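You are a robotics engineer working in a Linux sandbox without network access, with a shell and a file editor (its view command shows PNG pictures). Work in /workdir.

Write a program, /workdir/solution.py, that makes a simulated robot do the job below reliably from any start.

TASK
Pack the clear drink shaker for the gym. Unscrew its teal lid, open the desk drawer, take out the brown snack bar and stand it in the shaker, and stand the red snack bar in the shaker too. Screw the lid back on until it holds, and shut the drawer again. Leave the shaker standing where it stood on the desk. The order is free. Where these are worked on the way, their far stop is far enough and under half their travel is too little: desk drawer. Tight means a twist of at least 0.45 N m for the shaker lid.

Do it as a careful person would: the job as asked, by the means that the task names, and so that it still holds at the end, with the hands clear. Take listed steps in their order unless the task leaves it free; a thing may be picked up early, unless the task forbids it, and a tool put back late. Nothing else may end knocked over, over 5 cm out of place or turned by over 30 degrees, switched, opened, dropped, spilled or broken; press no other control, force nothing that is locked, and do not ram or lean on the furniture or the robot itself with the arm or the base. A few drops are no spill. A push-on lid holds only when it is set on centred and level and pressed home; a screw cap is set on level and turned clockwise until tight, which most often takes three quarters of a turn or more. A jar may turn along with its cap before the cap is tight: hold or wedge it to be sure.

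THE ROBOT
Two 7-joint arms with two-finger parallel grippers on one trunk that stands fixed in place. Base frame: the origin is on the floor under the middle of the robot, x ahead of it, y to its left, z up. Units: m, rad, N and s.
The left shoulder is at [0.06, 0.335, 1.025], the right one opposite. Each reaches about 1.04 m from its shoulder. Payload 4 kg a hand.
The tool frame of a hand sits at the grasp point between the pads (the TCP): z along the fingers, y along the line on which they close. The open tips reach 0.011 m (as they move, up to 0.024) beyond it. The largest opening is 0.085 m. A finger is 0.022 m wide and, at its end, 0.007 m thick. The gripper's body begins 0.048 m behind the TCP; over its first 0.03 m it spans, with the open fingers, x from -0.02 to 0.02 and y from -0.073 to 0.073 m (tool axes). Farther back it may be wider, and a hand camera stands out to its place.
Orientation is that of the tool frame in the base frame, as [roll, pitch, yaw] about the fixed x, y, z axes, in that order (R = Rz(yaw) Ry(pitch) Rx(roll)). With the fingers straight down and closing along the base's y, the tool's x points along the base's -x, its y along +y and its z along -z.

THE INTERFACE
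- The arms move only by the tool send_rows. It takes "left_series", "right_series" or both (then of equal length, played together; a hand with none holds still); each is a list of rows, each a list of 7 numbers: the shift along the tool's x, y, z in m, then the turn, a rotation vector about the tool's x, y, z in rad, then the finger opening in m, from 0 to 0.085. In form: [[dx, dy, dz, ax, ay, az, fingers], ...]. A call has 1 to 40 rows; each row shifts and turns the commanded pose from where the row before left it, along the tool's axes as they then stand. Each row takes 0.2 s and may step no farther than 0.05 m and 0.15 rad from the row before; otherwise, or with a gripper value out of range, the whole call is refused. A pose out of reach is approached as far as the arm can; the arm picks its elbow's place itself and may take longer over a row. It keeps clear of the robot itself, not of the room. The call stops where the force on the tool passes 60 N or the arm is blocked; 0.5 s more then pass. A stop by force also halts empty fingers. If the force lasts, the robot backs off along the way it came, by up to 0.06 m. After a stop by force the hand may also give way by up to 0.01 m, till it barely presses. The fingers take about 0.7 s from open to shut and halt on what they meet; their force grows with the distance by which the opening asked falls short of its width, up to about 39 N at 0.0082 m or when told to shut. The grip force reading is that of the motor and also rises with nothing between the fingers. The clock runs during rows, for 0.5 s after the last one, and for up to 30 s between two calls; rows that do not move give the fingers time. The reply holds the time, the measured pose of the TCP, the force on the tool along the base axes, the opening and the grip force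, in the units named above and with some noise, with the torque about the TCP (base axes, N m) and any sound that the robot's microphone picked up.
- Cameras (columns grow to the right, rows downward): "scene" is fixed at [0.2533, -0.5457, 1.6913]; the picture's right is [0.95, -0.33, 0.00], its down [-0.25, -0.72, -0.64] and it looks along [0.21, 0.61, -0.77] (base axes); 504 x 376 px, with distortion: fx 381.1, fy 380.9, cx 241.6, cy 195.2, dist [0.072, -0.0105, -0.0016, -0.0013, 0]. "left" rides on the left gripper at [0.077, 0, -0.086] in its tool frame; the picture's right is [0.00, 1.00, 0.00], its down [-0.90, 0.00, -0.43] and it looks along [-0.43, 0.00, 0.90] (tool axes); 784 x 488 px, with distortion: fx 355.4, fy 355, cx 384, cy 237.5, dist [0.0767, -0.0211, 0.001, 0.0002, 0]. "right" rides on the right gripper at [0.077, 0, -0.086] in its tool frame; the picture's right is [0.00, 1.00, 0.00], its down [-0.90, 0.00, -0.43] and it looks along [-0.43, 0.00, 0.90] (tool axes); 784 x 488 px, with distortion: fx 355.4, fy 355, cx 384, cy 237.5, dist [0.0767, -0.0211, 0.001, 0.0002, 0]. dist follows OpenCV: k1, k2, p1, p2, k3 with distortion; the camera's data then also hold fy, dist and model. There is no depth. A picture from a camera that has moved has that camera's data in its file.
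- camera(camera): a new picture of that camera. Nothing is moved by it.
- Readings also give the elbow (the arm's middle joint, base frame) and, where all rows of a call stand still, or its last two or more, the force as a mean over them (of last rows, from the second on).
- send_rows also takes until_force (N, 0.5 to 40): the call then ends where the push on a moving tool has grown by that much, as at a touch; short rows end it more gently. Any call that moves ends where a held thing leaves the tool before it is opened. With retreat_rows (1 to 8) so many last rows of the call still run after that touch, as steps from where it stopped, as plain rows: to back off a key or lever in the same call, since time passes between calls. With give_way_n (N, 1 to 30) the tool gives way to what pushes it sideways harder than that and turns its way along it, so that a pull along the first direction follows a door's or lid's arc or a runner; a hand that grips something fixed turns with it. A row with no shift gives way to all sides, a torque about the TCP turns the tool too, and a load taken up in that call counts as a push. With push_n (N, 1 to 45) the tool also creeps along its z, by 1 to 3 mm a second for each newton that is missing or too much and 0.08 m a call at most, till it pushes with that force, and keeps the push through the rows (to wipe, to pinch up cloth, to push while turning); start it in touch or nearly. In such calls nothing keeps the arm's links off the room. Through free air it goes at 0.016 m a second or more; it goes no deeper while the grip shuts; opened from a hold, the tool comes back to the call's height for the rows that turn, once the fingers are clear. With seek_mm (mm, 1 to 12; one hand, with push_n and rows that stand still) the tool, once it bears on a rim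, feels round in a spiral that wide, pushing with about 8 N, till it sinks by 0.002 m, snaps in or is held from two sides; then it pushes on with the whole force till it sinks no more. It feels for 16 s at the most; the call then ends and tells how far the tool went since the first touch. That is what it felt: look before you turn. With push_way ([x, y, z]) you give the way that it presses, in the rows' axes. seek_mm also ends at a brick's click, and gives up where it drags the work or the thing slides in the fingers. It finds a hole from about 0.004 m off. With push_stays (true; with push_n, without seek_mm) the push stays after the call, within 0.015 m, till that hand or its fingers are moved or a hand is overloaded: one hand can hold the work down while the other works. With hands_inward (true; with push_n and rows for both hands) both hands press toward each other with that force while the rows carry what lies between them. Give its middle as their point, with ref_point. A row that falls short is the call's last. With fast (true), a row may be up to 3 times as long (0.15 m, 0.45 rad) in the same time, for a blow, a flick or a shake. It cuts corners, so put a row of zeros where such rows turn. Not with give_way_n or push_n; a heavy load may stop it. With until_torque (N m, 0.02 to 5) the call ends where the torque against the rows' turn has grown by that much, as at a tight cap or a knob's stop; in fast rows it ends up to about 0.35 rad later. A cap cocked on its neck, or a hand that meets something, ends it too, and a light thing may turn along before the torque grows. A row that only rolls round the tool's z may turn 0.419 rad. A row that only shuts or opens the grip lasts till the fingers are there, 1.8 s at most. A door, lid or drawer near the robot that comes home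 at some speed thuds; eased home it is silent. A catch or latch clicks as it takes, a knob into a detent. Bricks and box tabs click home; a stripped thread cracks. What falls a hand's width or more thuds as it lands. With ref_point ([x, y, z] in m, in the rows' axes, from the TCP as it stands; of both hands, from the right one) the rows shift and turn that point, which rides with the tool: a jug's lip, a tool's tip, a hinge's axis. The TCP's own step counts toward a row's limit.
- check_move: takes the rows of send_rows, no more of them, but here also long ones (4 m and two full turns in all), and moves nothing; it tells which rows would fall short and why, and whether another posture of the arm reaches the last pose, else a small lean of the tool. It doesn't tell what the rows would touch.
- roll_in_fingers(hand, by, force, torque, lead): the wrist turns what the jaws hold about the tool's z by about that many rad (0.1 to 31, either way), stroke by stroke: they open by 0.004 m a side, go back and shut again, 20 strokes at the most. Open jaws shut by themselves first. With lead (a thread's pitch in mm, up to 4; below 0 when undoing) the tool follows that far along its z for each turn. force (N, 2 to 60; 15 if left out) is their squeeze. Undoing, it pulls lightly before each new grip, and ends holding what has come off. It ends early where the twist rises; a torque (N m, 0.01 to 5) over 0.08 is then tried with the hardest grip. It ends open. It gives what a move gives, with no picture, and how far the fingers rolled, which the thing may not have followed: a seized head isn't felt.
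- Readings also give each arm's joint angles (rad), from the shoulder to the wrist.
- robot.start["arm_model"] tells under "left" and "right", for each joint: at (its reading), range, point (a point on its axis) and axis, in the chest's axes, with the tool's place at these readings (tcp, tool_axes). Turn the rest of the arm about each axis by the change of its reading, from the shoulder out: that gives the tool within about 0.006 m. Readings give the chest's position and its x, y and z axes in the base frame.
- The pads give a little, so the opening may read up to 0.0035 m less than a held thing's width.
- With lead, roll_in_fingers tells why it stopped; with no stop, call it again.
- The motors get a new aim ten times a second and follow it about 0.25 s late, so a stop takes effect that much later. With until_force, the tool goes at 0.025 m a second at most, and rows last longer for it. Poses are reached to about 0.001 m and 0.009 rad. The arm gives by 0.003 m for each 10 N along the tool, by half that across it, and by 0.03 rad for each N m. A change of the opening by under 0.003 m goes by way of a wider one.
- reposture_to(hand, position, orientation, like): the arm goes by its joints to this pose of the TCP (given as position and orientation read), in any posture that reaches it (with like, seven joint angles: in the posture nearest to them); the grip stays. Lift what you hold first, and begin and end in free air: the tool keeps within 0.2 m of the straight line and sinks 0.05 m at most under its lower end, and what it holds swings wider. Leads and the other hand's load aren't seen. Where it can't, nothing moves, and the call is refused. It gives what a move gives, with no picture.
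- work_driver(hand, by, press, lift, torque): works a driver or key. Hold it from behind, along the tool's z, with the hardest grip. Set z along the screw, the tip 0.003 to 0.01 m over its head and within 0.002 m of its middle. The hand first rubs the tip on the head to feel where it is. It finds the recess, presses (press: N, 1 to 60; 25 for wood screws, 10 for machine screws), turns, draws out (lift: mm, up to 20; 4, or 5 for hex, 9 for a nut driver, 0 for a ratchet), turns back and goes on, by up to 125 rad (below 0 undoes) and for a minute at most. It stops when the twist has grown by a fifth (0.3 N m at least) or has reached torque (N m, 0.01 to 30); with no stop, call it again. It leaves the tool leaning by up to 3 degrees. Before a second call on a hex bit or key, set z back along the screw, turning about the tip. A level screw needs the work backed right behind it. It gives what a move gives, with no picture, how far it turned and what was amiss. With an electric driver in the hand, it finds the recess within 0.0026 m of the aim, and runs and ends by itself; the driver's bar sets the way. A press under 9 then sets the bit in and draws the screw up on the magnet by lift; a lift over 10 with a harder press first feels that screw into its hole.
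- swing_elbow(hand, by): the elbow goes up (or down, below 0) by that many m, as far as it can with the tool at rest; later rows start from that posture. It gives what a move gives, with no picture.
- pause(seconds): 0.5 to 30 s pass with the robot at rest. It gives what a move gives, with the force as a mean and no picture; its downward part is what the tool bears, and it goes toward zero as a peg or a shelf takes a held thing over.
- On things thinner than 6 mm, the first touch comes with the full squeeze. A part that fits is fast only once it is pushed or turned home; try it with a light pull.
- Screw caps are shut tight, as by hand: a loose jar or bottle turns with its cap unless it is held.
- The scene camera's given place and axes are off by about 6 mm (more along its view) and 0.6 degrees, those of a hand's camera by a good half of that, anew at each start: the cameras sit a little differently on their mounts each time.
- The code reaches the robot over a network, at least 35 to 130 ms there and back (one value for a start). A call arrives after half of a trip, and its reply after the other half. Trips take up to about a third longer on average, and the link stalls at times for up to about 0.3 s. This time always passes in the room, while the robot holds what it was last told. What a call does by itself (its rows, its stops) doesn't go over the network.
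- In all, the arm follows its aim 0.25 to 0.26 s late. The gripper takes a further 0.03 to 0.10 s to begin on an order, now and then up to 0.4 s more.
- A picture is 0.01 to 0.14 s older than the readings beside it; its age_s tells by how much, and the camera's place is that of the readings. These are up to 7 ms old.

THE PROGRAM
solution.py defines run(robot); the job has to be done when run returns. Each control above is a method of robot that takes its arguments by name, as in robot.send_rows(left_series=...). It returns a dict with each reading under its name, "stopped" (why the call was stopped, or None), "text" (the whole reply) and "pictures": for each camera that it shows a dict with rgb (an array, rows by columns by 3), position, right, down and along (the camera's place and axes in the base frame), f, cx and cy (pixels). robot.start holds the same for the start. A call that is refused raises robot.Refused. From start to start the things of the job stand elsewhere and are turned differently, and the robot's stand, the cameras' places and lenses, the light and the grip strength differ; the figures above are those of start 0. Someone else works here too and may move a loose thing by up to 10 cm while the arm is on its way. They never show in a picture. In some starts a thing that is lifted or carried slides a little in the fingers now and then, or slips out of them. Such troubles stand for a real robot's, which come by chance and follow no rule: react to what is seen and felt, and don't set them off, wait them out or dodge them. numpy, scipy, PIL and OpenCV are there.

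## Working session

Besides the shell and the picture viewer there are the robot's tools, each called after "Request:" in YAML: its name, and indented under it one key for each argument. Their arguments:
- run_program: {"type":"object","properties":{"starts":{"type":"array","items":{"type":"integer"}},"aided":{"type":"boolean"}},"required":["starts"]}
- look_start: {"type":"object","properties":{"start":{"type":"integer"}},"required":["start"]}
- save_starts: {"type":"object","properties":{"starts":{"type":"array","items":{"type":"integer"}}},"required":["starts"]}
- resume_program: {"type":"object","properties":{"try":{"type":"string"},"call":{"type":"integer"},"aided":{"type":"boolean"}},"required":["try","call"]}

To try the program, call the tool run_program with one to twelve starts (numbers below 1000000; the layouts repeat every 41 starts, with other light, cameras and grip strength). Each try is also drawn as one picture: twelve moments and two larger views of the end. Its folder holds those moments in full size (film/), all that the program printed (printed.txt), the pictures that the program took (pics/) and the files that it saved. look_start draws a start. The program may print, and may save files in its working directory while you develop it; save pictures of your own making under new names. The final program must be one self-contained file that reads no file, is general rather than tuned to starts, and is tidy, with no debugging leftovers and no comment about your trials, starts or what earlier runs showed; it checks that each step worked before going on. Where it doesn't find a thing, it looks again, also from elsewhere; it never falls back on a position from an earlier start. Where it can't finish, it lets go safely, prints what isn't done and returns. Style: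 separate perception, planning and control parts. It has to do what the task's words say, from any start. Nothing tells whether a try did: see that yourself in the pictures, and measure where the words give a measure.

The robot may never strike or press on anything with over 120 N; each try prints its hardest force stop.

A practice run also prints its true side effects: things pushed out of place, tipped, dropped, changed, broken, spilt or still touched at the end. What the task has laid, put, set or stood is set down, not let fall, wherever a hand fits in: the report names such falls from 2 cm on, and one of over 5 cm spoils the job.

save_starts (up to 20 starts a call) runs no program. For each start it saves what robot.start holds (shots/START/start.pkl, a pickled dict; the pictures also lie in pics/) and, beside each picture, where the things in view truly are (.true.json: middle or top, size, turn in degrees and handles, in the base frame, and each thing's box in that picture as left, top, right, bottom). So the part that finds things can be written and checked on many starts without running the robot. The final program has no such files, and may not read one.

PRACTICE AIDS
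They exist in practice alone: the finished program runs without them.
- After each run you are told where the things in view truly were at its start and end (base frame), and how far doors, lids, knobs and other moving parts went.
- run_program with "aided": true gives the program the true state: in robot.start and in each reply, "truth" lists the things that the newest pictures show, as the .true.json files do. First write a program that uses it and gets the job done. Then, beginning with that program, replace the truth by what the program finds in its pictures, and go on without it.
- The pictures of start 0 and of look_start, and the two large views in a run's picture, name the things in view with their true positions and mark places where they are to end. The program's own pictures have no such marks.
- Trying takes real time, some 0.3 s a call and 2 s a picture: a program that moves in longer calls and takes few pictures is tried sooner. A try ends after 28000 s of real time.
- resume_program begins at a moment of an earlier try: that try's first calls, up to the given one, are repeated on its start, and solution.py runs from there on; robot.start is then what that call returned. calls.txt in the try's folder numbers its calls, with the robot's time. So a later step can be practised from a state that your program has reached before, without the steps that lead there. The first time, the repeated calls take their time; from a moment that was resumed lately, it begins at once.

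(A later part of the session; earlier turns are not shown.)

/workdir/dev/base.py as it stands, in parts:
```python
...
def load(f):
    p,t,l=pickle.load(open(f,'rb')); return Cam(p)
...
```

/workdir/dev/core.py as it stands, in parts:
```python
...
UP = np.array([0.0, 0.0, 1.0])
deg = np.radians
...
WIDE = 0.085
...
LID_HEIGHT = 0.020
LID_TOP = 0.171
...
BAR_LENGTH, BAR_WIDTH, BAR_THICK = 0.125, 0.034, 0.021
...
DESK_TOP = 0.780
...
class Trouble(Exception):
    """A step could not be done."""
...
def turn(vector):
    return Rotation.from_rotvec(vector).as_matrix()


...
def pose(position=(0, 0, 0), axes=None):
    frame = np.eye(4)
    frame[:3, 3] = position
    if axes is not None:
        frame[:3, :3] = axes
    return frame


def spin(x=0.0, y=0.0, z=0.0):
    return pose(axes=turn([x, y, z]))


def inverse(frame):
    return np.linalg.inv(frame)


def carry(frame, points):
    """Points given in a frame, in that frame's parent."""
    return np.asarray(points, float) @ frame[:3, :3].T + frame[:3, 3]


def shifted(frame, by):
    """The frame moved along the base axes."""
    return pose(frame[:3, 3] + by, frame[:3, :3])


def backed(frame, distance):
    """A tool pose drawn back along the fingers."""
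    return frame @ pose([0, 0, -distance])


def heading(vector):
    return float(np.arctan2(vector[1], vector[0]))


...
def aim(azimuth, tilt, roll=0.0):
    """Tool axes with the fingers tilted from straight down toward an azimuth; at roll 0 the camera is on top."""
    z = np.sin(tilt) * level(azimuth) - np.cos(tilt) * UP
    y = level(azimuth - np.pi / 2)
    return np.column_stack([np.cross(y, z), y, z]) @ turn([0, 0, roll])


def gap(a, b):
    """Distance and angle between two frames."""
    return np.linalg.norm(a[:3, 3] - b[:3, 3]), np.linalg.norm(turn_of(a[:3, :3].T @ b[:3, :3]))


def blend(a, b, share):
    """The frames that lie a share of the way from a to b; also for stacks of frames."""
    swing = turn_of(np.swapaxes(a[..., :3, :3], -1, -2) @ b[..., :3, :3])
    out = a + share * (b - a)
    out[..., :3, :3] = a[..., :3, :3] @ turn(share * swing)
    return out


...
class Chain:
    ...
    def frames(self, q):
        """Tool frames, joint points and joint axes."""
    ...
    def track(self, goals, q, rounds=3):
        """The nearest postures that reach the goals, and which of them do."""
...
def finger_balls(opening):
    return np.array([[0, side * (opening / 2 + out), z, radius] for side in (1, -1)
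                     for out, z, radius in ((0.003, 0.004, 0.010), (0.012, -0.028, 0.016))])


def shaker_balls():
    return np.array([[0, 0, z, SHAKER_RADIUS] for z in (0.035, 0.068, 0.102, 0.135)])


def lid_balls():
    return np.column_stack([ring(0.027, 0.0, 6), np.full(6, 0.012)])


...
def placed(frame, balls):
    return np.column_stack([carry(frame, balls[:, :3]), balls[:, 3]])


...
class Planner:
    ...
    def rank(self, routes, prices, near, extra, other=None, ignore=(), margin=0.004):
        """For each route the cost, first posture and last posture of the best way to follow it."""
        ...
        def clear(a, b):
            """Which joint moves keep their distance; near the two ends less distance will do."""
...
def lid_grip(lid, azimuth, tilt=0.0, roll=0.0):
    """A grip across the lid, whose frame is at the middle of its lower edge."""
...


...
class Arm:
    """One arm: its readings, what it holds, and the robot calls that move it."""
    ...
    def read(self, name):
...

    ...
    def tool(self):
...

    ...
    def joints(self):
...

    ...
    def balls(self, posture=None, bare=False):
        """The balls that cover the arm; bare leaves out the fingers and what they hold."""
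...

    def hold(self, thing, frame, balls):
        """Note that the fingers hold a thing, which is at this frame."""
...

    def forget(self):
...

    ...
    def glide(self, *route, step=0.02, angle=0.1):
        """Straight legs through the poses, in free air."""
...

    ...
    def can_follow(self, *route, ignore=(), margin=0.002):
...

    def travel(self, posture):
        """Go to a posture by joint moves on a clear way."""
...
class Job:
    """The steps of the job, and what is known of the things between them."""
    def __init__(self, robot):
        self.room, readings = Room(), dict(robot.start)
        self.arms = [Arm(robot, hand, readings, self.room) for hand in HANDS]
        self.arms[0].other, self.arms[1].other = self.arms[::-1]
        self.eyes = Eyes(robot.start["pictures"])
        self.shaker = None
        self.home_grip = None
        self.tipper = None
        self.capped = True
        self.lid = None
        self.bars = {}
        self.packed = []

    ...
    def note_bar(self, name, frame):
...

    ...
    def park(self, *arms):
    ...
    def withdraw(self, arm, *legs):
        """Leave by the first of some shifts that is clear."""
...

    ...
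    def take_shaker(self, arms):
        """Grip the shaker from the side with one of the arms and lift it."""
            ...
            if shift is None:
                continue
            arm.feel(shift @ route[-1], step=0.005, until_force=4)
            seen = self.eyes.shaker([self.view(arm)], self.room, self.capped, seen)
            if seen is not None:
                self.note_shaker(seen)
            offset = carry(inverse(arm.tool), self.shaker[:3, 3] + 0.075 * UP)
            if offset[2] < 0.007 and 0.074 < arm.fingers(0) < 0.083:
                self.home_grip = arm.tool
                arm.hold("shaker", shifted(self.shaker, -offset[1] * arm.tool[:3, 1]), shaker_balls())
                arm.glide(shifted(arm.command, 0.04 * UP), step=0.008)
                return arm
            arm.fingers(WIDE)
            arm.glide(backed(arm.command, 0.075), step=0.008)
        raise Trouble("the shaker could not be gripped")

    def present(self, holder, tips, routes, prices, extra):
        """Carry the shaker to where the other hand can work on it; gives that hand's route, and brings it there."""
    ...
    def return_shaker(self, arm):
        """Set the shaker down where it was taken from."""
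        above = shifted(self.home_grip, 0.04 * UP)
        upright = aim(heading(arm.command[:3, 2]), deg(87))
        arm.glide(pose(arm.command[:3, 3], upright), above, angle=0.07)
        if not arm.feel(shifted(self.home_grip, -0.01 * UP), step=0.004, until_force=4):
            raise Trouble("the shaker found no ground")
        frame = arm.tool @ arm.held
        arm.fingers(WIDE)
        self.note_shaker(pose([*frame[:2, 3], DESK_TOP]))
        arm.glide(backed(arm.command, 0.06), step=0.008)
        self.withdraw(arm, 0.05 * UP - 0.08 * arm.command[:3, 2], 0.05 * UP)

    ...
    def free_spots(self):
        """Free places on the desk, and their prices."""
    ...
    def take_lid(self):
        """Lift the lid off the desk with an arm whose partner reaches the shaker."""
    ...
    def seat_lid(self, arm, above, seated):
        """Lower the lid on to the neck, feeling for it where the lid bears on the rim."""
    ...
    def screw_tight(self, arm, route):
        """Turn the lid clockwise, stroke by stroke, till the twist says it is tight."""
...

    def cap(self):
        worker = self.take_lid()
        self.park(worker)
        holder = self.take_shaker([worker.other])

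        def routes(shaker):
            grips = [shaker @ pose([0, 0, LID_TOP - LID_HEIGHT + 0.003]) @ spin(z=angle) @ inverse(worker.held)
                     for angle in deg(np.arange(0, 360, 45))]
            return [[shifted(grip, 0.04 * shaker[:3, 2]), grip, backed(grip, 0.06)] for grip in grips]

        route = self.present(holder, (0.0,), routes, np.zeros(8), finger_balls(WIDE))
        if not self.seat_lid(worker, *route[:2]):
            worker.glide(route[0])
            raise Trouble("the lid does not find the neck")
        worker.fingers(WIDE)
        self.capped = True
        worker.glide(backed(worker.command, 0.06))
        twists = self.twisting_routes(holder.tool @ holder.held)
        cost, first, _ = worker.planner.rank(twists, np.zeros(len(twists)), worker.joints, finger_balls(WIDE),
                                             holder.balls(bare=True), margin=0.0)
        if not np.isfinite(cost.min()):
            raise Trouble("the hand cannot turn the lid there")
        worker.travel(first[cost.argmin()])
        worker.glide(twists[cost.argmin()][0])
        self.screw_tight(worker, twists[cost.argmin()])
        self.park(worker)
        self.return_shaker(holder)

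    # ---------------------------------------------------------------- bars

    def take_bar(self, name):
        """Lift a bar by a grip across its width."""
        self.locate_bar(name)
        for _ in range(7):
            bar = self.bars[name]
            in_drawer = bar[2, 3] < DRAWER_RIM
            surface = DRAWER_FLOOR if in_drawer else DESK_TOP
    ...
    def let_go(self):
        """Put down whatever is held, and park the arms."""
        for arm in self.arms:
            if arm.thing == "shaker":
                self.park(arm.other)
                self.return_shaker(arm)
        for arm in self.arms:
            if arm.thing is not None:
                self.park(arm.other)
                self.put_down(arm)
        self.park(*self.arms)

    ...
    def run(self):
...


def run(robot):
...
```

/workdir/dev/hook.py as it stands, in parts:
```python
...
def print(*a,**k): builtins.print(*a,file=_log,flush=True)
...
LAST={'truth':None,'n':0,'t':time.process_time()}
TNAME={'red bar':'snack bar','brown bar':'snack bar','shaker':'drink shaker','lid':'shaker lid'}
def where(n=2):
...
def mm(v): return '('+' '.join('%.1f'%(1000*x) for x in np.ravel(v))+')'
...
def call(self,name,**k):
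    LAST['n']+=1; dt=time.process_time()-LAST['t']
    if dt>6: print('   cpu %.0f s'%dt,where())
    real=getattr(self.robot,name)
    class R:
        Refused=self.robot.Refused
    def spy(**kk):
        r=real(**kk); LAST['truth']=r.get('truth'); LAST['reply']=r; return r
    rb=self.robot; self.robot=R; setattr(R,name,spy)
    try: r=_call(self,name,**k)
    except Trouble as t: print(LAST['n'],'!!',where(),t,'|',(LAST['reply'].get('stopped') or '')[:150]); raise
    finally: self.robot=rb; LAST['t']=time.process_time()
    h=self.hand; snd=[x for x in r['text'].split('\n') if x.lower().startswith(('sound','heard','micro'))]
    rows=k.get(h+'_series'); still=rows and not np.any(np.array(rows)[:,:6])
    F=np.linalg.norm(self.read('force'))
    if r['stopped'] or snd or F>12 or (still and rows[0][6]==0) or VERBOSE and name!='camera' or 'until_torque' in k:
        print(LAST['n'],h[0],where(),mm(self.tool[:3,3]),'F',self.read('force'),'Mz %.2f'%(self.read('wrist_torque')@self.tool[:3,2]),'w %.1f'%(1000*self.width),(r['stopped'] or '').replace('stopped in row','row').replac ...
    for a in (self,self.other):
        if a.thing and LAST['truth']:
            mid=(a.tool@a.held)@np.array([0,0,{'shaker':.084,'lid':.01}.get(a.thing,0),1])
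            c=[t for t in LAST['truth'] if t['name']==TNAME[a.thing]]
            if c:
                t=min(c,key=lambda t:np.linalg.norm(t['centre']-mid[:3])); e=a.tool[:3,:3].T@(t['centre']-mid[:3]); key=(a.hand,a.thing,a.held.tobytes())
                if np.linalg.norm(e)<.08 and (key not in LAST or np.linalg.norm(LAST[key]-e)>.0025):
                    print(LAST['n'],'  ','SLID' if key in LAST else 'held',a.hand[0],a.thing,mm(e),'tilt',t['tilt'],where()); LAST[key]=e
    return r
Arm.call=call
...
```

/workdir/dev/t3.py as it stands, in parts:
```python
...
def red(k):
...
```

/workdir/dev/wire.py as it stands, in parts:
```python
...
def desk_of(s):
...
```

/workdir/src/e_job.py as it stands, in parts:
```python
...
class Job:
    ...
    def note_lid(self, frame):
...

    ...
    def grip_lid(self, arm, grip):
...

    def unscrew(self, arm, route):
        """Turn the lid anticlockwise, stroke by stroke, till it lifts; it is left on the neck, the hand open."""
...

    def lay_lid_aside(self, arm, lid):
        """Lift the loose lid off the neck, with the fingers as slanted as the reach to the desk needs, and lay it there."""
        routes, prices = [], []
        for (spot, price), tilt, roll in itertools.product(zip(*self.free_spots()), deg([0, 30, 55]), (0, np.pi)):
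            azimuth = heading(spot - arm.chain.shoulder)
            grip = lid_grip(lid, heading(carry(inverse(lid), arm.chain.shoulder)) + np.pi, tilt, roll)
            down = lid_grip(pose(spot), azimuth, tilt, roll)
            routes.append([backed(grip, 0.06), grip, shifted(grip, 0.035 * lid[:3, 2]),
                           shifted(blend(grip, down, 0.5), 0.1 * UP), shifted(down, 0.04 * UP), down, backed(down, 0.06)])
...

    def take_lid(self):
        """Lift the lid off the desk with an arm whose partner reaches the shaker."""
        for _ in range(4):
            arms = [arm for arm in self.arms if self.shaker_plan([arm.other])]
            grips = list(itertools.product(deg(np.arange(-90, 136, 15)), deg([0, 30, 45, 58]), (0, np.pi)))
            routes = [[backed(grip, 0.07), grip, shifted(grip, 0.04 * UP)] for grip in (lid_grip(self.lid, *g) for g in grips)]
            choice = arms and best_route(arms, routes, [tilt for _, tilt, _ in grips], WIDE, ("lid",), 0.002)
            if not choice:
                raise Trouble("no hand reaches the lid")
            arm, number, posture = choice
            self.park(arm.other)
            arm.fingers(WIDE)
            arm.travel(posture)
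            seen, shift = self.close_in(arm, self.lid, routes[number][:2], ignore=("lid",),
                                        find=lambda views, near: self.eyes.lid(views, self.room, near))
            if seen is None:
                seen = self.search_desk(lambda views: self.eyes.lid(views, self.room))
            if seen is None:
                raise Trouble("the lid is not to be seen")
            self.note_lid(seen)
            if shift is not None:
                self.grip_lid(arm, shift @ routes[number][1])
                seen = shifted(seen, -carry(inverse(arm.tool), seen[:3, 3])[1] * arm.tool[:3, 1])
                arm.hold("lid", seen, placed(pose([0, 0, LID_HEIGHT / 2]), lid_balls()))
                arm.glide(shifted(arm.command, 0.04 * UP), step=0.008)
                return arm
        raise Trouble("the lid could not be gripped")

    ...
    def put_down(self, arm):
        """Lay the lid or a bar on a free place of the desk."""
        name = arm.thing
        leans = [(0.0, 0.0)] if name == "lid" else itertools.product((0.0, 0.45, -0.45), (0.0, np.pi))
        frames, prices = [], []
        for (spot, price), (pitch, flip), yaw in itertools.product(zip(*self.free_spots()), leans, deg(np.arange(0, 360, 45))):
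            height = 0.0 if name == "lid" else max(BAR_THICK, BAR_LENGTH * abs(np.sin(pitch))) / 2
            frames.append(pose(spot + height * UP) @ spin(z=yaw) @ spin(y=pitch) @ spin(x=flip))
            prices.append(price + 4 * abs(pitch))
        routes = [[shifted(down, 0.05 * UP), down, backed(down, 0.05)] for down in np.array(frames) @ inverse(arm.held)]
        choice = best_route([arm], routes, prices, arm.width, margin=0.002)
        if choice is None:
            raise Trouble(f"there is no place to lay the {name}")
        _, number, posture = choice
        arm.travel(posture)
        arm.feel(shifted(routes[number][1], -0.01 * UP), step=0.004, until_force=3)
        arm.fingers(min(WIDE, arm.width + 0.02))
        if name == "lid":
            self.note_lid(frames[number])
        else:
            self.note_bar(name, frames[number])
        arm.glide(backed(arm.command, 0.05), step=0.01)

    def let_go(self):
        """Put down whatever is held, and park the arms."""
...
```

Request:
run_program:
  starts: [0,5,18,20]
  aided: true

```text
start 0: the program ran to its end; ended at 712 s after 344 calls; force stops 0; side effects: none; picture: runs/017_start0/film.png
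truly, at the start (base frame, m): drink shaker middle [0.837, 0.203, 0.864], turned 36.0 degrees; desk drawer middle [0.795, 0.059, 0.661], slid to 0.0 (shut 0.0, open 0.3); snack bar middle [0.667, 0.094, 0.79], turned 70.0 degrees
truly, at the end (base frame, m): drink shaker middle [0.844, 0.202, 0.864], turned 35.0 degrees; desk drawer middle [0.795, 0.059, 0.661], slid to 0.0 (shut 0.0, open 0.3); snack bar middle [0.86, 0.201, 0.846], turned -64.0 degrees; snack bar middle [0.84, 0.212, 0.844], turned -47.0 degrees
truly, parts that move: desk drawer slides from 0 (shut) to 300 (open) mm: 0 at the start, 0 to 300 on the way, 0 at the end; laptop lid turns from 0 (shut) to 125 (open) degrees: -0 at the start, -0 to -0 on the way, -0 at the end

start 5: the program ran to its end; ended at 681 s after 338 calls; force stops 0; side effects: none; picture: runs/017_start5/film.png
truly, at the start (base frame, m): drink shaker middle [0.86, 0.247, 0.864], turned 65.0 degrees; desk drawer middle [0.895, 0.059, 0.661], slid to 0.0 (shut 0.0, open 0.3); snack bar middle [1.002, 0.161, 0.79], turned -63.0 degrees
truly, at the end (base frame, m): drink shaker middle [0.85, 0.277, 0.864], turned 60.0 degrees; desk drawer middle [0.595, 0.059, 0.661], slid to 0.3 (shut 0.0, open 0.3); snack bar middle [0.851, 0.262, 0.845], turned 122.0 degrees; snack bar middle [0.844, 0.283, 0.843], turned 113.0 degrees
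truly, parts that move: desk drawer slides from 0 (shut) to 300 (open) mm: 0 at the start, 0 to 300 on the way, 300 at the end; laptop lid turns from 0 (shut) to 125 (open) degrees: -0 at the start, -0 to -0 on the way, -0 at the end

start 18: the program ran to its end; ended at 645 s after 322 calls; force stops 0; side effects: none; picture: runs/017_start18/film.png
truly, at the start (base frame, m): drink shaker middle [0.795, 0.15, 0.864], turned -89.0 degrees; desk drawer middle [0.845, 0.009, 0.661], slid to 0.0 (shut 0.0, open 0.3); snack bar middle [0.995, 0.073, 0.79], turned -83.0 degrees
truly, at the end (base frame, m): drink shaker middle [0.796, 0.149, 0.864], turned -102.0 degrees; desk drawer middle [0.545, 0.009, 0.661], slid to 0.3 (shut 0.0, open 0.3); snack bar middle [0.784, 0.136, 0.846], turned -69.0 degrees; snack bar middle [0.791, 0.16, 0.845], turned 103.0 degrees
truly, parts that move: desk drawer slides from 0 (shut) to 300 (open) mm: 0 at the start, 0 to 300 on the way, 300 at the end; laptop lid turns from 0 (shut) to 125 (open) degrees: -0 at the start, -0 to -0 on the way, -0 at the end

start 20: the program ran to its end; ended at 347 s after 152 calls; force stops 0; side effects: shaker/cap is still touched; picture: runs/017_start20/film.png
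truly, at the start (base frame, m): drink shaker middle [0.506, 0.764, 0.864], turned 84.0 degrees; desk drawer middle [0.591, 0.603, 0.661], slid to 0.0 (shut 0.0, open 0.3); snack bar middle [0.7, 0.697, 0.79], turned 133.0 degrees
truly, at the end (base frame, m): drink shaker middle [0.461, 0.759, 0.864], turned -36.0 degrees; desk drawer middle [0.428, 0.441, 0.661], slid to 0.2298 (shut 0.0, open 0.3); snack bar middle [0.572, 0.394, 0.656], turned 135.0 degrees; snack bar middle [0.7, 0.697, 0.79], turned 133.0 degrees; shaker lid middle [0.411, -0.495, 1.128], turned 125.0 degrees
truly, parts that move: desk drawer slides from 0 (shut) to 300 (open) mm: 0 at the start, 0 to 229.8 on the way, 229.8 at the end; laptop lid turns from 0 (shut) to 125 (open) degrees: -0 at the start, -0 to -0 on the way, -0 at the end
```

```bash
cd /workdir && dev/sm 017; sed -n '/== cap/,$p' runs/017_start0/log.txt | cut -c1-150; grep -h drag runs/017_start*/log.txt | cut -c1-150
```

```text
## 017_start0
DRAWER 0.3 [('snack bar', [0.153, -0.241], -169), ('notebook', [0.009, 0.141], 90), ('pen', [-0.011, -0.271], 10)]
All done.
## 017_start18
DRAWER 0.301 [('snack bar', [0.028, -0.027], -174), ('notebook', [0.01, 0.141], 90), ('pen', [0.177, -0.139], 10)]
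137    SLID r red bar (-42.8 1.6 20.5) tilt 21 lift_bar/withdraw
138 !! pack/hand_over the red bar left the right hand | stopped (right hand): the held thing left the tool; the commanded pose is now the measured one
Trouble: the red bar left the right hand.
261    SLID l brown bar (-0.7 1.3 3.5) tilt 32 pack
Trouble: the hand cannot turn the lid there.
Trouble: no hand reaches the lid.
Trouble: no hand reaches the lid.
## 017_start20
DRAWER 0.23 [('snack bar', [0.072, -0.134], 90), ('pen', [-0.042, -0.139], 10), ('notebook', [0.01, 0.141], 90)]
Trouble: there is no place for the lid.
110    SLID l shaker (2.1 0.0 -3.3) tilt 1 uncap/unscrew
115    SLID l shaker (5.2 -0.2 -2.9) tilt 7 uncap/unscrew
Trouble: there is no place for the lid.
Trouble in letting go: the shaker found no ground.
142    SLID l shaker (4.0 0.2 0.7) tilt 1 uncap/unscrew
Trouble: the right hand fell short of its goal.
143    SLID l shaker (4.3 0.3 7.0) tilt 25 let_go/park
## 017_start5
DRAWER 0.3 [('snack bar', [0.001, -0.17], -12), ('pen', [-0.011, -0.101], 10), ('notebook', [0.009, 0.141], 90)]
Trouble: the hand cannot turn the lid there.
Trouble: no hand reaches the lid.
Trouble: no hand reaches the lid.
== cap call 254 t 517.0
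264 r take_lid/grip_lid (692.7 -180.2 799.1) F [ 0.4 -0.4 -0.1] Mz -0.01 w 74.9 
265    held r lid (0.1 0.2 0.3) tilt 0 cap/take_lid
279 l cap/take_shaker (838.3 204.8 854.9) F [ 0.3  0.7 -0.2] Mz -0.02 w 78.8 
280    held l shaker (-0.4 -0.2 0.4) tilt 0 cap/take_shaker
285 r cap/seat_lid (580.8 -140.0 996.9) F [0.9 0.4 0.2] Mz -0.03 w 74.9 row 17 (right): F
291 r screw_tight/grip_lid (581.5 -140.3 993.1) F [ 0.5  0.9 -0.3] Mz -0.01 w 74.8 
292 r cap/screw_tight (581.3 -141.3 990.8) F [-0.6 -0.7  5. ] Mz -0.07 w 74.8 
296 r screw_tight/grip_lid (580.5 -139.3 989.8) F [ 2.4 -2.1  2. ] Mz -0.03 w 74.7 
297 r cap/screw_tight (581.8 -141.3 988.8) F [ 0.4 -0.2  1.3] Mz 0.49 w 74.7 row 18 (right): the torque grew by the amount asked; the commanded pos
310 l cap/return_shaker (843.5 202.2 854.8) F [ 0.3 -0.2  0.2] Mz -0.02 w 78.8 row 12 (left): F
== shut_drawer call 313 t 641.8
322 r shut_drawer/slide_drawer (347.2 -41.1 726.2) F [ 2.4 -0.8 -0.4] Mz -0.03 w 25.9 
334 l shut_drawer/slide_drawer (466.0 -185.1 664.3) F [ 0.   1.5 -0.7] Mz -0.04 w 27.7 row 12 (left): F
336 l shut_drawer/slide_drawer (461.1 -185.6 670.2) F [1.  0.1 3.6] Mz 0.35 w 12.1 
338 l shut_drawer/slide_drawer (599.3 -185.5 670.1) F [-0.6  1.2  1.8] Mz -0.04 w 12.1 row 14 (left): F heard: thud
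== let_go call 341 t 704.4
All done.
96 r take_bar/drag_bar (400.3 -499.8 1130.2) F [-0.3  0.8  0.4] Mz -0.02 w 0.0 
102 r take_bar/drag_bar (985.0 31.6 820.8) F [0.2 0.8 0.2] Mz -0.01 w 0.0 row 5 (right): F
113 r take_bar/drag_bar (400.5 -500.0 1129.6) F [-0.3 -0.7 -0.8] Mz -0.01 w 0.0 
118 r take_bar/drag_bar (930.7 34.0 822.6) F [-0.8 -0.1  0.7] Mz 0.01 w 0.0 row 5 (right): F
100 l take_bar/drag_bar (399.7 500.5 1130.0) F [-0.4  0.2  0.8] Mz -0.02 w 0.2 
106 l take_bar/drag_bar (1003.7 131.4 820.8) F [ 0.3 -0.1  1.9] Mz 0.01 w 0.2 row 5 (left): F
117 l take_bar/drag_bar (399.7 500.0 1129.9) F [-0.4 -0.5  0.7] Mz -0.03 w 0.2 
123 l take_bar/drag_bar (945.5 120.7 820.9) F [-0.6 -1.   0.8] Mz -0.00 w 0.2 row 5 (left): F
134 l take_bar/drag_bar (400.1 499.9 1130.4) F [-0.2  0.  -0.6] Mz 0.04 w 0.2 
140 l take_bar/drag_bar (897.4 124.8 824.5) F [ 0.1  0.7 -0.5] Mz -0.04 w 0.2 row 5 (left): F
```

```bash
cd /workdir && grep -E "shaker|==" runs/017_start5/log.txt | cut -c1-120; sed -n '/== uncap/,$p' runs/017_start20/log.txt | cut -c1-140; sed -n '133,140p' runs/017_start18/calls.txt; python - <<'E'
import pickle,glob
for f in sorted(glob.glob('runs/017_start5/v*shaker*.pkl')):
    d=pickle.load(open(f,'rb')); print(f[16:46],[t['centre'] for t in d['truth'] if t['name']=='drink shaker'])
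E
```

```text
== survey call 0 t 0.0
== open_drawer call 15 t 18.3
== uncap call 45 t 80.2
57 l uncap/take_shaker (858.1 246.3 854.6) F [-0.4  0.7  0.2] Mz -0.03 w 80.1 
58    held l shaker (0.2 0.1 0.8) tilt 0 uncap/take_shaker
89 l uncap/return_shaker (858.9 247.8 854.8) F [-0.5  0.1  0.5] Mz 0.01 w 79.7 row 13 (left): F
== pack red bar call 92 t 190.4
197 r pack/take_shaker (847.3 271.0 854.9) F [-0.2  0.1  0.4] Mz -0.01 w 80.3 
198    held r shaker (0.2 -0.2 1.2) tilt 0 pack/take_shaker
209 r pack/return_shaker (848.3 272.4 855.1) F [-0.5  0.  -0.4] Mz 0.02 w 80.3 row 13 (right): F
== pack brown bar call 212 t 418.2
262 r pack/take_shaker (847.8 273.3 855.7) F [ 0.6  1.4 -0.1] Mz -0.02 w 80.2 
263    held r shaker (0.3 0.2 0.5) tilt 0 pack/take_shaker
275 r pack/return_shaker (847.7 273.9 855.6) F [-0.3 -0.4  0.1] Mz 0.02 w 80.2 row 13 (right): F
== cap call 278 t 552.6
302 l cap/take_shaker (848.9 276.0 855.3) F [ 0.   0.6 -0.2] Mz -0.02 w 80.8 
303    held l shaker (0.0 -0.7 0.6) tilt 0 cap/take_shaker
316 l let_go/return_shaker (849.1 276.8 855.2) F [ 0.5 -0.2  0.2] Mz 0.04 w 80.8 row 12 (left): F
== uncap call 45 t 80.5
62 l uncap/take_shaker (505.3 763.9 854.9) F [ 0.2 -0.1 -0.3] Mz -0.03 w 78.7 
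63    held l shaker (0.3 -0.2 0.1) tilt 0 uncap/take_shaker
70 r unscrew/grip_lid (581.6 0.4 993.3) F [-1.   0.9 -0.1] Mz -0.00 w 74.4 
75 r unscrew/grip_lid (581.8 -0.0 996.1) F [-0.1 -0.8  1.4] Mz 0.00 w 74.5 
78 r uncap/unscrew (582.5 0.2 998.1) F [ 0.4 -0.3 -2.7] Mz -0.01 w 74.5 row 6 (right): F
Trouble: there is no place for the lid.
84 l let_go/return_shaker (504.0 763.7 855.2) F [0.1 0.2 0.7] Mz -0.01 w 78.7 row 12 (left): F
101 l uncap/take_shaker (504.0 762.5 854.8) F [-0.4  0.2  0.2] Mz -0.00 w 79.0 
102    held l shaker (0.5 -0.6 0.5) tilt 0 uncap/take_shaker
109 r unscrew/grip_lid (579.1 -1.4 994.3) F [0.3 0.6 0.7] Mz -0.00 w 75.6 
110    SLID l shaker (2.1 0.0 -3.3) tilt 1 uncap/unscrew
114 r unscrew/grip_lid (579.8 -1.2 997.4) F [1.5 1.6 1.2] Mz 0.02 w 74.0 
115    SLID l shaker (5.2 -0.2 -2.9) tilt 7 uncap/unscrew
117 r uncap/unscrew (579.6 -1.1 999.3) F [0.4 0.7 0.7] Mz 0.03 w 74.8 row 6 (right): F
Trouble: there is no place for the lid.
Trouble in letting go: the shaker found no ground.
133 l uncap/take_shaker (486.5 762.7 855.0) F [ 0.   0.4 -0.3] Mz -0.02 w 79.9 
134    held l shaker (0.4 0.2 0.4) tilt 0 uncap/take_shaker
141 r unscrew/grip_lid (581.3 -1.0 994.1) F [ 0.4 -0.6  0.8] Mz 0.02 w 74.3 
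142    SLID l shaker (4.0 0.2 0.7) tilt 1 uncap/unscrew
Trouble: the right hand fell short of its goal.
143    SLID l shaker (4.3 0.3 7.0) tilt 25 let_go/park
146 l let_go/return_shaker (487.6 762.8 856.7) F [ 0.   0.5 -0.4] Mz 0.05 w 79.1 row 12 (left): F
133 257.3 s send_rows
134 260.3 s send_rows
135 262.2 s send_rows
136 263.6 s send_rows
137 264.8 s send_rows
138 266.0 s reposture_to
139 268.6 s reposture_to
140 271.0 s reposture_to
v051_left_take_shaker-close_in [[0.86, 0.247, 0.864]]
v053_left_take_shaker-close_in [[0.86, 0.247, 0.864]]
v056_left_uncap-take_shaker.pk [[0.86, 0.247, 0.864]]
v187_right_take_shaker-close_i [[0.849, 0.272, 0.864]]
v191_right_take_shaker-close_i [[0.849, 0.272, 0.864]]
v193_right_take_shaker-close_i [[0.849, 0.272, 0.864]]
v196_right_pack-take_shaker.pk [[0.849, 0.272, 0.864]]
v256_right_take_shaker-close_i [[0.85, 0.274, 0.864]]
v258_right_take_shaker-close_i [[0.85, 0.274, 0.864]]
v261_right_pack-take_shaker.pk [[0.85, 0.274, 0.864]]
v296_left_take_shaker-close_in [[0.85, 0.276, 0.864]]
v298_left_take_shaker-close_in [[0.85, 0.276, 0.864]]
v301_left_cap-take_shaker.pkl [[0.85, 0.276, 0.864]]
```

```bash
cd /workdir && python - <<'E'
p=open('src/e_job.py').read()
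p=p.replace('''        self.shaker = None
        self.home_grip = None
''','''        self.shaker = None
        self.home = None
        self.taken = None
''')
p=p.replace('''                self.home_grip = arm.tool
                arm.hold("shaker", shifted(self.shaker, -offset[1] * arm.tool[:3, 1]), shaker_balls())
''','''                self.shaker, self.taken = shifted(self.shaker, -offset[1] * arm.tool[:3, 1]), arm.tool
                self.home = self.shaker if self.home is None else self.home
                arm.hold("shaker", self.shaker, shaker_balls())
''')
a=p.index('        """Set the shaker down where it was taken from."""'); b=p.index('        frame = arm.tool @ arm.held',a)
p=p[:a]+'''        """Set the shaker down where it stood; where the arm cannot get there, where it was last taken from."""
        upright = pose(arm.command[:3, 3], aim(heading(arm.command[:3, 2]), deg(87)))
        down = shifted(self.taken, self.home[:3, 3] - self.shaker[:3, 3])
        if not arm.can_follow(upright, shifted(down, 0.04 * UP), shifted(down, 0.015 * UP)):
            down = self.taken
        arm.glide(upright, shifted(down, 0.04 * UP), angle=0.07)
        if not arm.feel(shifted(down, -0.02 * UP), step=0.004, until_force=4):
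            raise Trouble("the shaker found no ground")
'''+p[b:]
a=p.index('    def cap(self):'); b=p.index('    # ---------------------------------------------------------------- bars')
p=p[:a]+'''    def put_lid_on(self):
        """Seat the lid on the neck; gives the arm that then holds the shaker."""
        worker = self.take_lid()
        self.park(worker)
        holder = self.take_shaker([worker.other])

        def routes(shaker):
            grips = [shaker @ pose([0, 0, LID_TOP - LID_HEIGHT + 0.003]) @ spin(z=angle) @ inverse(worker.held)
                     for angle in deg(np.arange(0, 360, 45))]
            return [[shifted(grip, 0.04 * shaker[:3, 2]), grip, backed(grip, 0.06)] for grip in grips]

        route = self.present(holder, (0.0,), routes, np.zeros(8), finger_balls(WIDE))
        if not self.seat_lid(worker, *route[:2]):
            worker.glide(route[0])
            raise Trouble("the lid does not find the neck")
        worker.fingers(WIDE)
        self.capped = True
        worker.glide(backed(worker.command, 0.06))
        self.park(worker)
        return holder

    def cap(self):
        holder = self.take_shaker(self.arms) if self.capped else self.put_lid_on()
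        worker = holder.other
        worker.fingers(WIDE)
        route = self.present(holder, (0.0,), self.twisting_routes, np.zeros(6), finger_balls(WIDE))
        worker.glide(route[0])
        self.screw_tight(worker, route)
        self.park(worker)
        self.return_shaker(holder)

'''+p[b:]
p=p.replace('''        """Put down whatever is held, and park the arms."""
''','''        """Put down whatever is held, and park the arms."""
        for arm in self.arms:
            if arm.thing is None and arm.opening == 0 and arm.width > 0.0015:
                arm.fingers(min(WIDE, arm.width + 0.02))
                self.withdraw(arm, -0.05 * arm.command[:3, 2])
''')
open('src/e_job.py','w').write(p)
h=open('dev/hook.py').read()
h=h.replace("""'tilt',t['tilt'],where()); LAST[key]=e
""","""'tilt',t['tilt'],where(),'F',a.read('force'),a.other.read('force')); LAST[key]=e
    seen=LAST.setdefault('seen',{}); busy={TNAME[a.thing] for a in (self,self.other) if a.thing}
    if 'drink shaker' in busy: busy|={'shaker lid','snack bar'}
    for t in LAST['truth'] or []:
        nm=t['name']
        if nm=='snack bar':
            if abs(t['centre'][2]-.79)>.008: continue
        elif nm not in('drink shaker','shaker lid') or nm=='shaker lid' and t['centre'][2]>.82: continue
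        if nm in busy: seen.pop(nm,None); continue
        if nm in seen and np.linalg.norm(np.subtract(t['centre'],seen[nm][0]))>.004: print(LAST['n'],'   MOVED',nm,mm(np.subtract(t['centre'],seen[nm][0])),'since',seen[nm][1],h[0],name,where(),'hand at %.2f'%np.linalg.norm(self.tool[:3,3]-t['centre']))
        seen[nm]=(t['centre'],LAST['n'])
    for nm in busy: seen.pop(nm,None)
""")
open('dev/hook.py','w').write(h)
E
cat > dev/dry.py <<'E'
"""kinematic dry run of the job on a layout"""
import sys,pickle,json,time,traceback; sys.path.insert(0,'/workdir/dev')
import core; from core import *
from wire import desk_of
from t3 import red
BROWN=json.load(open('/workdir/dev/brown.json'))
W={}
def shaker_of(k):
    for c in ('scene','left','right'):
        for t in json.load(open(f'/workdir/shots/{k}/pics/000_{c}.true.json'))['things']:
            if t['name']=='drink shaker': return pose([*t['centre'][:2],.78])
class DryEyes:
    def __init__(s,p): pass
    def view(s,*a,**k): return 1
    def desk(s,v): return W['desk']
    def shaker(s,v,room,capped,near=None): return W['job'].shaker if W['job'].shaker is not None else W['shaker']
    def lid(s,v,room,near=None): return W['job'].lid
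    def bar(s,v,room,name,surface,near=None):
        if near is not None: return near
        if name in W['job'].bars and name not in W: return W['job'].bars[name] if abs(W['job'].bars[name][2,3]-surface)<.05 else None
        b=W.pop(name)
        if name=='brown bar': b=W['desk']@pose([b[0]-room.pulled,b[1],.6565],turn([0,0,deg(b[2])]))
        return b
    def __getattr__(s,n): return lambda *a,**k: None
core.Eyes=DryEyes
def ctx(): return [f.name for f in traceback.extract_stack() if hasattr(Job,f.name)][-1]
def setq(a,q):
    T=a.chain.frames(q[None])[0][0]; r=a.readings; h=a.hand
    r[h+'_joint angles']=q; r[h+'_position']=T[:3,3]; r[h+'_orientation']=Rotation.from_matrix(T[:3,:3]).as_euler('xyz')
def move(a,*route):
    q=a.joints[None]; here=a.tool
    for g in route:
        l,s=gap(here,g)
        for sh in np.linspace(0,1,2+int(max(l/.03,s/.15)))[1:]: q,ok=a.chain.track(blend(here,g,sh)[None],q,4)
        here=g
    setq(a,q[0]); a.command=route[-1]
    if not ok[0]: print('   short',ctx(),np.round(gap(a.tool,route[-1]),3))
def feel(a,*route,step=0,angle=0,**o):
    W['calls']+=1; c=ctx(); g=route[-1]; l=gap(a.tool,g)[0]; f=o.get('until_force'); back=None
    if c=='slide_drawer': back={5:.018,12:.02}.get(f)
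    elif c=='return_shaker' and f: back=.02
    elif c=='unscrew' and f==3: back=.004
    elif c=='lay_lid_aside' and f==3: back=.008
    elif c in('seat_lid','put_down') and f: back=.01
    elif c=='drag_bar' and f==3: back=.008
    elif c=='drag_bar' and 'push_n' in o:
        j=W['job']; n=W['name']; j.note_bar(n,shifted(j.bars[n],g[:3,3]-a.tool[:3,3])); W['notes'].append('drag')
    elif 'until_torque' in o: a.readings[a.hand+'_wrist_torque']=-a.tool[:3,2]
    move(a,*route[:-1],g if back is None else blend(a.tool,g,1-back/l)); return back is not None
def fingers(a,w):
    W['calls']+=1; a.opening=w
    if w>0: a.forget()
    else:
        c=ctx(); w={'take_shaker':.079,'grip_lid':.075,'take_bar':.0333,'drag_bar':0}.get(c)
        if c=='slide_drawer': w=.012 if a.width<.04 else .026
        if c=='hand_over': w=.02 if a.width>.05 else .003; W['notes']+=['ho']*(w<.01)
    a.readings[a.hand+'_width']=w; return w
def call(a,name,**k):
    W['calls']+=1
    if name=='reposture_to': setq(a,np.array(k['like']))
    return {'stopped':None,'pictures':{'left':0,'right':0,'scene':0}}
Arm.feel,Arm.fingers,Arm.call=feel,fingers,call
_tb=Job.take_bar
def tb(s,name): W['name']=name; return _tb(s,name)
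Job.take_bar=tb
def attempt(s,step,*a):
    try: step(*a); return True
    except Trouble as t:
        W['notes'].append(f'FAIL {step.__name__}{a or ""}: {t} @'+'/'.join(f.name for f in traceback.extract_tb(t.__traceback__)[1:])); raise SystemExit
Job.attempt=attempt
class Fake:
    def __init__(s,k): s.start=pickle.load(open(f'/workdir/shots/{k}/start.pkl','rb'))
def dry(k):
    W.clear(); W.update({'desk':desk_of(k),'shaker':shaker_of(k),'red bar':red(k),'brown bar':BROWN.get(str(k),(0,-.15,30)),'calls':0,'notes':[]})
    t=time.time(); j=W['job']=Job(Fake(k)); core.print=lambda *a:None
    try: j.run()
    except SystemExit: pass
    print(k,W['calls'],'%.0fs'%(time.time()-t),*W['notes'],flush=True); return j
if __name__=='__main__':
    for k in sys.argv[1:]: dry(int(k))
E
echo '{"0":[0.149,-0.241,-169],"1":[0.166,-0.056,37],"3":[-0.091,-0.149,75],"9":[-0.057,-0.108,-79],"10":[0.129,-0.188,-126],"13":[-0.047,-0.182,-3],"14":[0.02,-0.029,-49],"20":[0.068,-0.134,90],"18":[0.024,-0.027,-174],"5":[-0.003,-0.17,-12]}' > dev/brown.json
./build stub; export OMP_NUM_THREADS=1; (python dev/dry.py $(seq 0 2 39) > /tmp/d0 2>&1 & python dev/dry.py $(seq 1 2 39) > /tmp/d1 2>&1; wait); cat /tmp/d0 /tmp/d1 | cut -c1-200
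```

```text
0 328 25s ho ho ho
2 329 22s ho ho ho
4 327 19s ho ho ho
6 304 22s ho ho
8 347 23s ho ho ho ho
10 161 12s ho FAIL pack('brown bar',): no hand reaches the brown bar @pack/tb/take_bar/drag_bar
12 299 22s ho ho
14 302 18s ho ho
16 319 18s ho ho ho
18 327 25s drag drag ho ho
20 72 6s FAIL uncap: there is no place for the lid @uncap/lay_lid_aside
22 323 22s ho ho ho
24 330 21s ho ho ho
26 299 21s ho ho
28 322 22s ho ho ho
30 320 20s ho ho ho
32 301 20s ho ho
34 302 18s ho ho
36 322 20s ho ho ho
38 310 20s ho ho
1 327 22s ho ho ho
3 314 21s ho ho
5 387 36s drag drag drag drag ho ho ho
7 322 23s ho ho ho
9 313 21s ho ho ho
11 318 18s ho ho ho
13 300 23s ho ho
15 300 19s ho ho
17 328 22s ho ho ho
19 296 22s ho ho
21 318 20s ho ho ho
23 295 21s ho ho
25 298 21s ho ho
27 317 21s ho ho ho
29 300 21s ho ho
31 321 21s ho ho ho
33 337 20s ho ho ho ho
35 317 19s ho ho ho
37 334 17s ho ho ho
39 304 17s ho ho
```

```bash
cd /workdir && cat > /tmp/t.py <<'E'
import sys; sys.path.insert(0,'/workdir/dev')
from dry import *
j=dry(20); R=j.arms[1]; L=j.arms[0]; print(L.tool[:3,3],L.thing,R.tool[:3,3])
sp,pr=j.free_spots()
for s,p in zip(sp,pr):
    rts=[[shifted(g,.04*UP),g,backed(g,.06)] for g in [lid_grip(pose(s),heading(s-R.chain.shoulder),deg(t),r) for t in (55,62) for r in (0,np.pi)]]
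    c,_,_=R.planner.rank(rts,np.zeros(4),R.joints,finger_balls(WIDE),L.balls(bare=True),margin=.002)
    if np.linalg.norm((s-R.chain.shoulder)[:2])<1.02: print(s.round(2),round(np.linalg.norm((s-R.chain.shoulder)[:2]),3),p.round(2),c.round(2))
E
python /tmp/t.py
```

```text
20 72 5s FAIL uncap: there is no place for the lid @uncap/lay_lid_aside
[ 5.80000000e-01 -3.33066907e-16  9.00000000e-01] shaker [ 5.80422030e-01 -9.05071667e-04  1.05810220e+00]
[0.82 0.24 0.78] 0.946 0.0 [inf inf inf inf]
[0.78 0.28 0.78] 0.939 0.0 [inf inf inf inf]
[0.73 0.32 0.78] 0.936 0.0 [inf inf inf inf]
[0.69 0.36 0.78] 0.937 0.0 [inf inf inf inf]
[0.65 0.41 0.78] 0.942 0.0 [inf inf inf inf]
[0.61 0.45 0.78] 0.951 0.53 [inf inf inf inf]
[0.56 0.49 0.78] 0.963 0.87 [inf inf inf inf]
[0.52 0.53 0.78] 0.979 0.75 [inf inf inf inf]
[0.48 0.58 0.78] 0.998 1.48 [inf inf inf inf]
[0.44 0.62 0.78] 1.02 2.13 [inf inf inf inf]
[0.83 0.33 0.78] 1.017 0.0 [inf inf inf inf]
[0.79 0.38 0.78] 1.014 0.0 [inf inf inf inf]
[0.75 0.42 0.78] 1.015 0.0 [inf inf inf inf]
[0.7  0.46 0.78] 1.02 0.13 [inf inf inf inf]
```

```bash
cd /workdir && python - <<'E'
p=open('src/e_job.py').read()
a=p.index('    def lay_lid_aside'); b=p.index('    def take_lid')
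p=p[:a]+'''    def lift_lid(self, arm, lid):
        """Lift the loose lid off the neck, with the fingers as slanted as the reach to the desk will need."""
        spots, prices = self.free_spots()
        outward = heading(carry(inverse(lid), arm.chain.shoulder)) + np.pi
        options = []
        for tilt, roll in itertools.product(deg([0, 30, 48, 62]), (0, np.pi)):
            downs = [lid_grip(pose(spot), heading(spot - arm.chain.shoulder), tilt, roll) for spot in spots]
            laying = arm.planner.rank([[shifted(down, 0.05 * UP), down] for down in downs], prices, arm.joints,
                                      finger_balls(WIDE), margin=0.002)[0].min()
            grips = [lid_grip(lid, outward + slant, tilt, roll) for slant in deg([0, 35, -35, 70, -70])]
            routes = [[backed(grip, 0.06), grip, shifted(grip, 0.04 * lid[:3, 2])] for grip in grips]
            cost, first, _ = arm.planner.rank(routes, np.zeros(len(routes)), arm.joints, finger_balls(WIDE),
                                              arm.other.balls(bare=True), margin=0.002)
            options.append((laying + cost.min() + 0.5 * tilt, routes[cost.argmin()], first[cost.argmin()]))
        cost, (before, grip, lifted), posture = min(options, key=lambda option: option[0])
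        if not np.isfinite(cost):
            raise Trouble("there is no place for the lid")
        arm.travel(posture)
        arm.glide(before)
        self.grip_lid(arm, grip)
        arm.hold("lid", lid, placed(pose([0, 0, LID_HEIGHT / 2]), lid_balls()))
        if arm.feel(lifted, step=0.004, until_force=8):
            arm.fingers(WIDE)
            arm.glide(backed(arm.command, 0.06))
            raise Trouble("the lid is still caught on the neck")
        self.capped = False

    def uncap(self):
        if not self.capped:
            return
        holder = self.take_shaker(self.arms)
        worker = holder.other
        worker.fingers(WIDE)
        route = self.present(holder, (0.0,), self.twisting_routes, np.zeros(6), finger_balls(WIDE))
        self.unscrew(worker, route)
        worker.glide(backed(worker.command, 0.06))
        self.lift_lid(worker, holder.tool @ holder.held @ pose([0, 0, LID_TOP - LID_HEIGHT + 0.003]))
        self.let_go()

'''+p[b:]
p=p.replace('''        for (spot, price), (pitch, flip), yaw in itertools.product(zip(*self.free_spots()), leans, deg(np.arange(0, 360, 45))):
            height = 0.0 if name == "lid" else max(BAR_THICK, BAR_LENGTH * abs(np.sin(pitch))) / 2
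            frames.append(pose(spot + height * UP) @ spin(z=yaw) @ spin(y=pitch) @ spin(x=flip))
''','''        for (spot, price), (pitch, flip), slant in itertools.product(zip(*self.free_spots()), leans, deg([0, 40, -40])):
            height = 0.0 if name == "lid" else max(BAR_THICK, BAR_LENGTH * abs(np.sin(pitch))) / 2
            lying = spin(y=pitch) @ spin(x=flip)
            yaw = heading(spot - arm.chain.shoulder) - heading((lying @ inverse(arm.held))[:3, 2]) + slant
            frames.append(pose(spot + height * UP) @ spin(z=yaw) @ lying)
''')
p=p.replace('''        arm.fingers(min(WIDE, arm.width + 0.02))
        if name == "lid":
            self.note_lid(frames[number])
''','''        place = (arm.tool @ arm.held)[:2, 3]
        arm.fingers(min(WIDE, arm.width + 0.02))
        if name == "lid":
            self.note_lid(pose([*place, DESK_TOP]))
''')
p=p.replace("deg([0, 30, 45, 58]), (0, np.pi)))\n            routes = [[backed(grip, 0.07)","deg([0, 30, 48, 62]), (0, np.pi)))\n            routes = [[backed(grip, 0.07)")
open('src/e_job.py','w').write(p)
E
./build stub; export OMP_NUM_THREADS=1; python dev/dry.py 20 5 0 | cut -c1-200
```

```text
20 340 22s ho drag drag ho
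5 391 33s drag drag drag drag ho ho ho
0 332 22s ho ho ho
```

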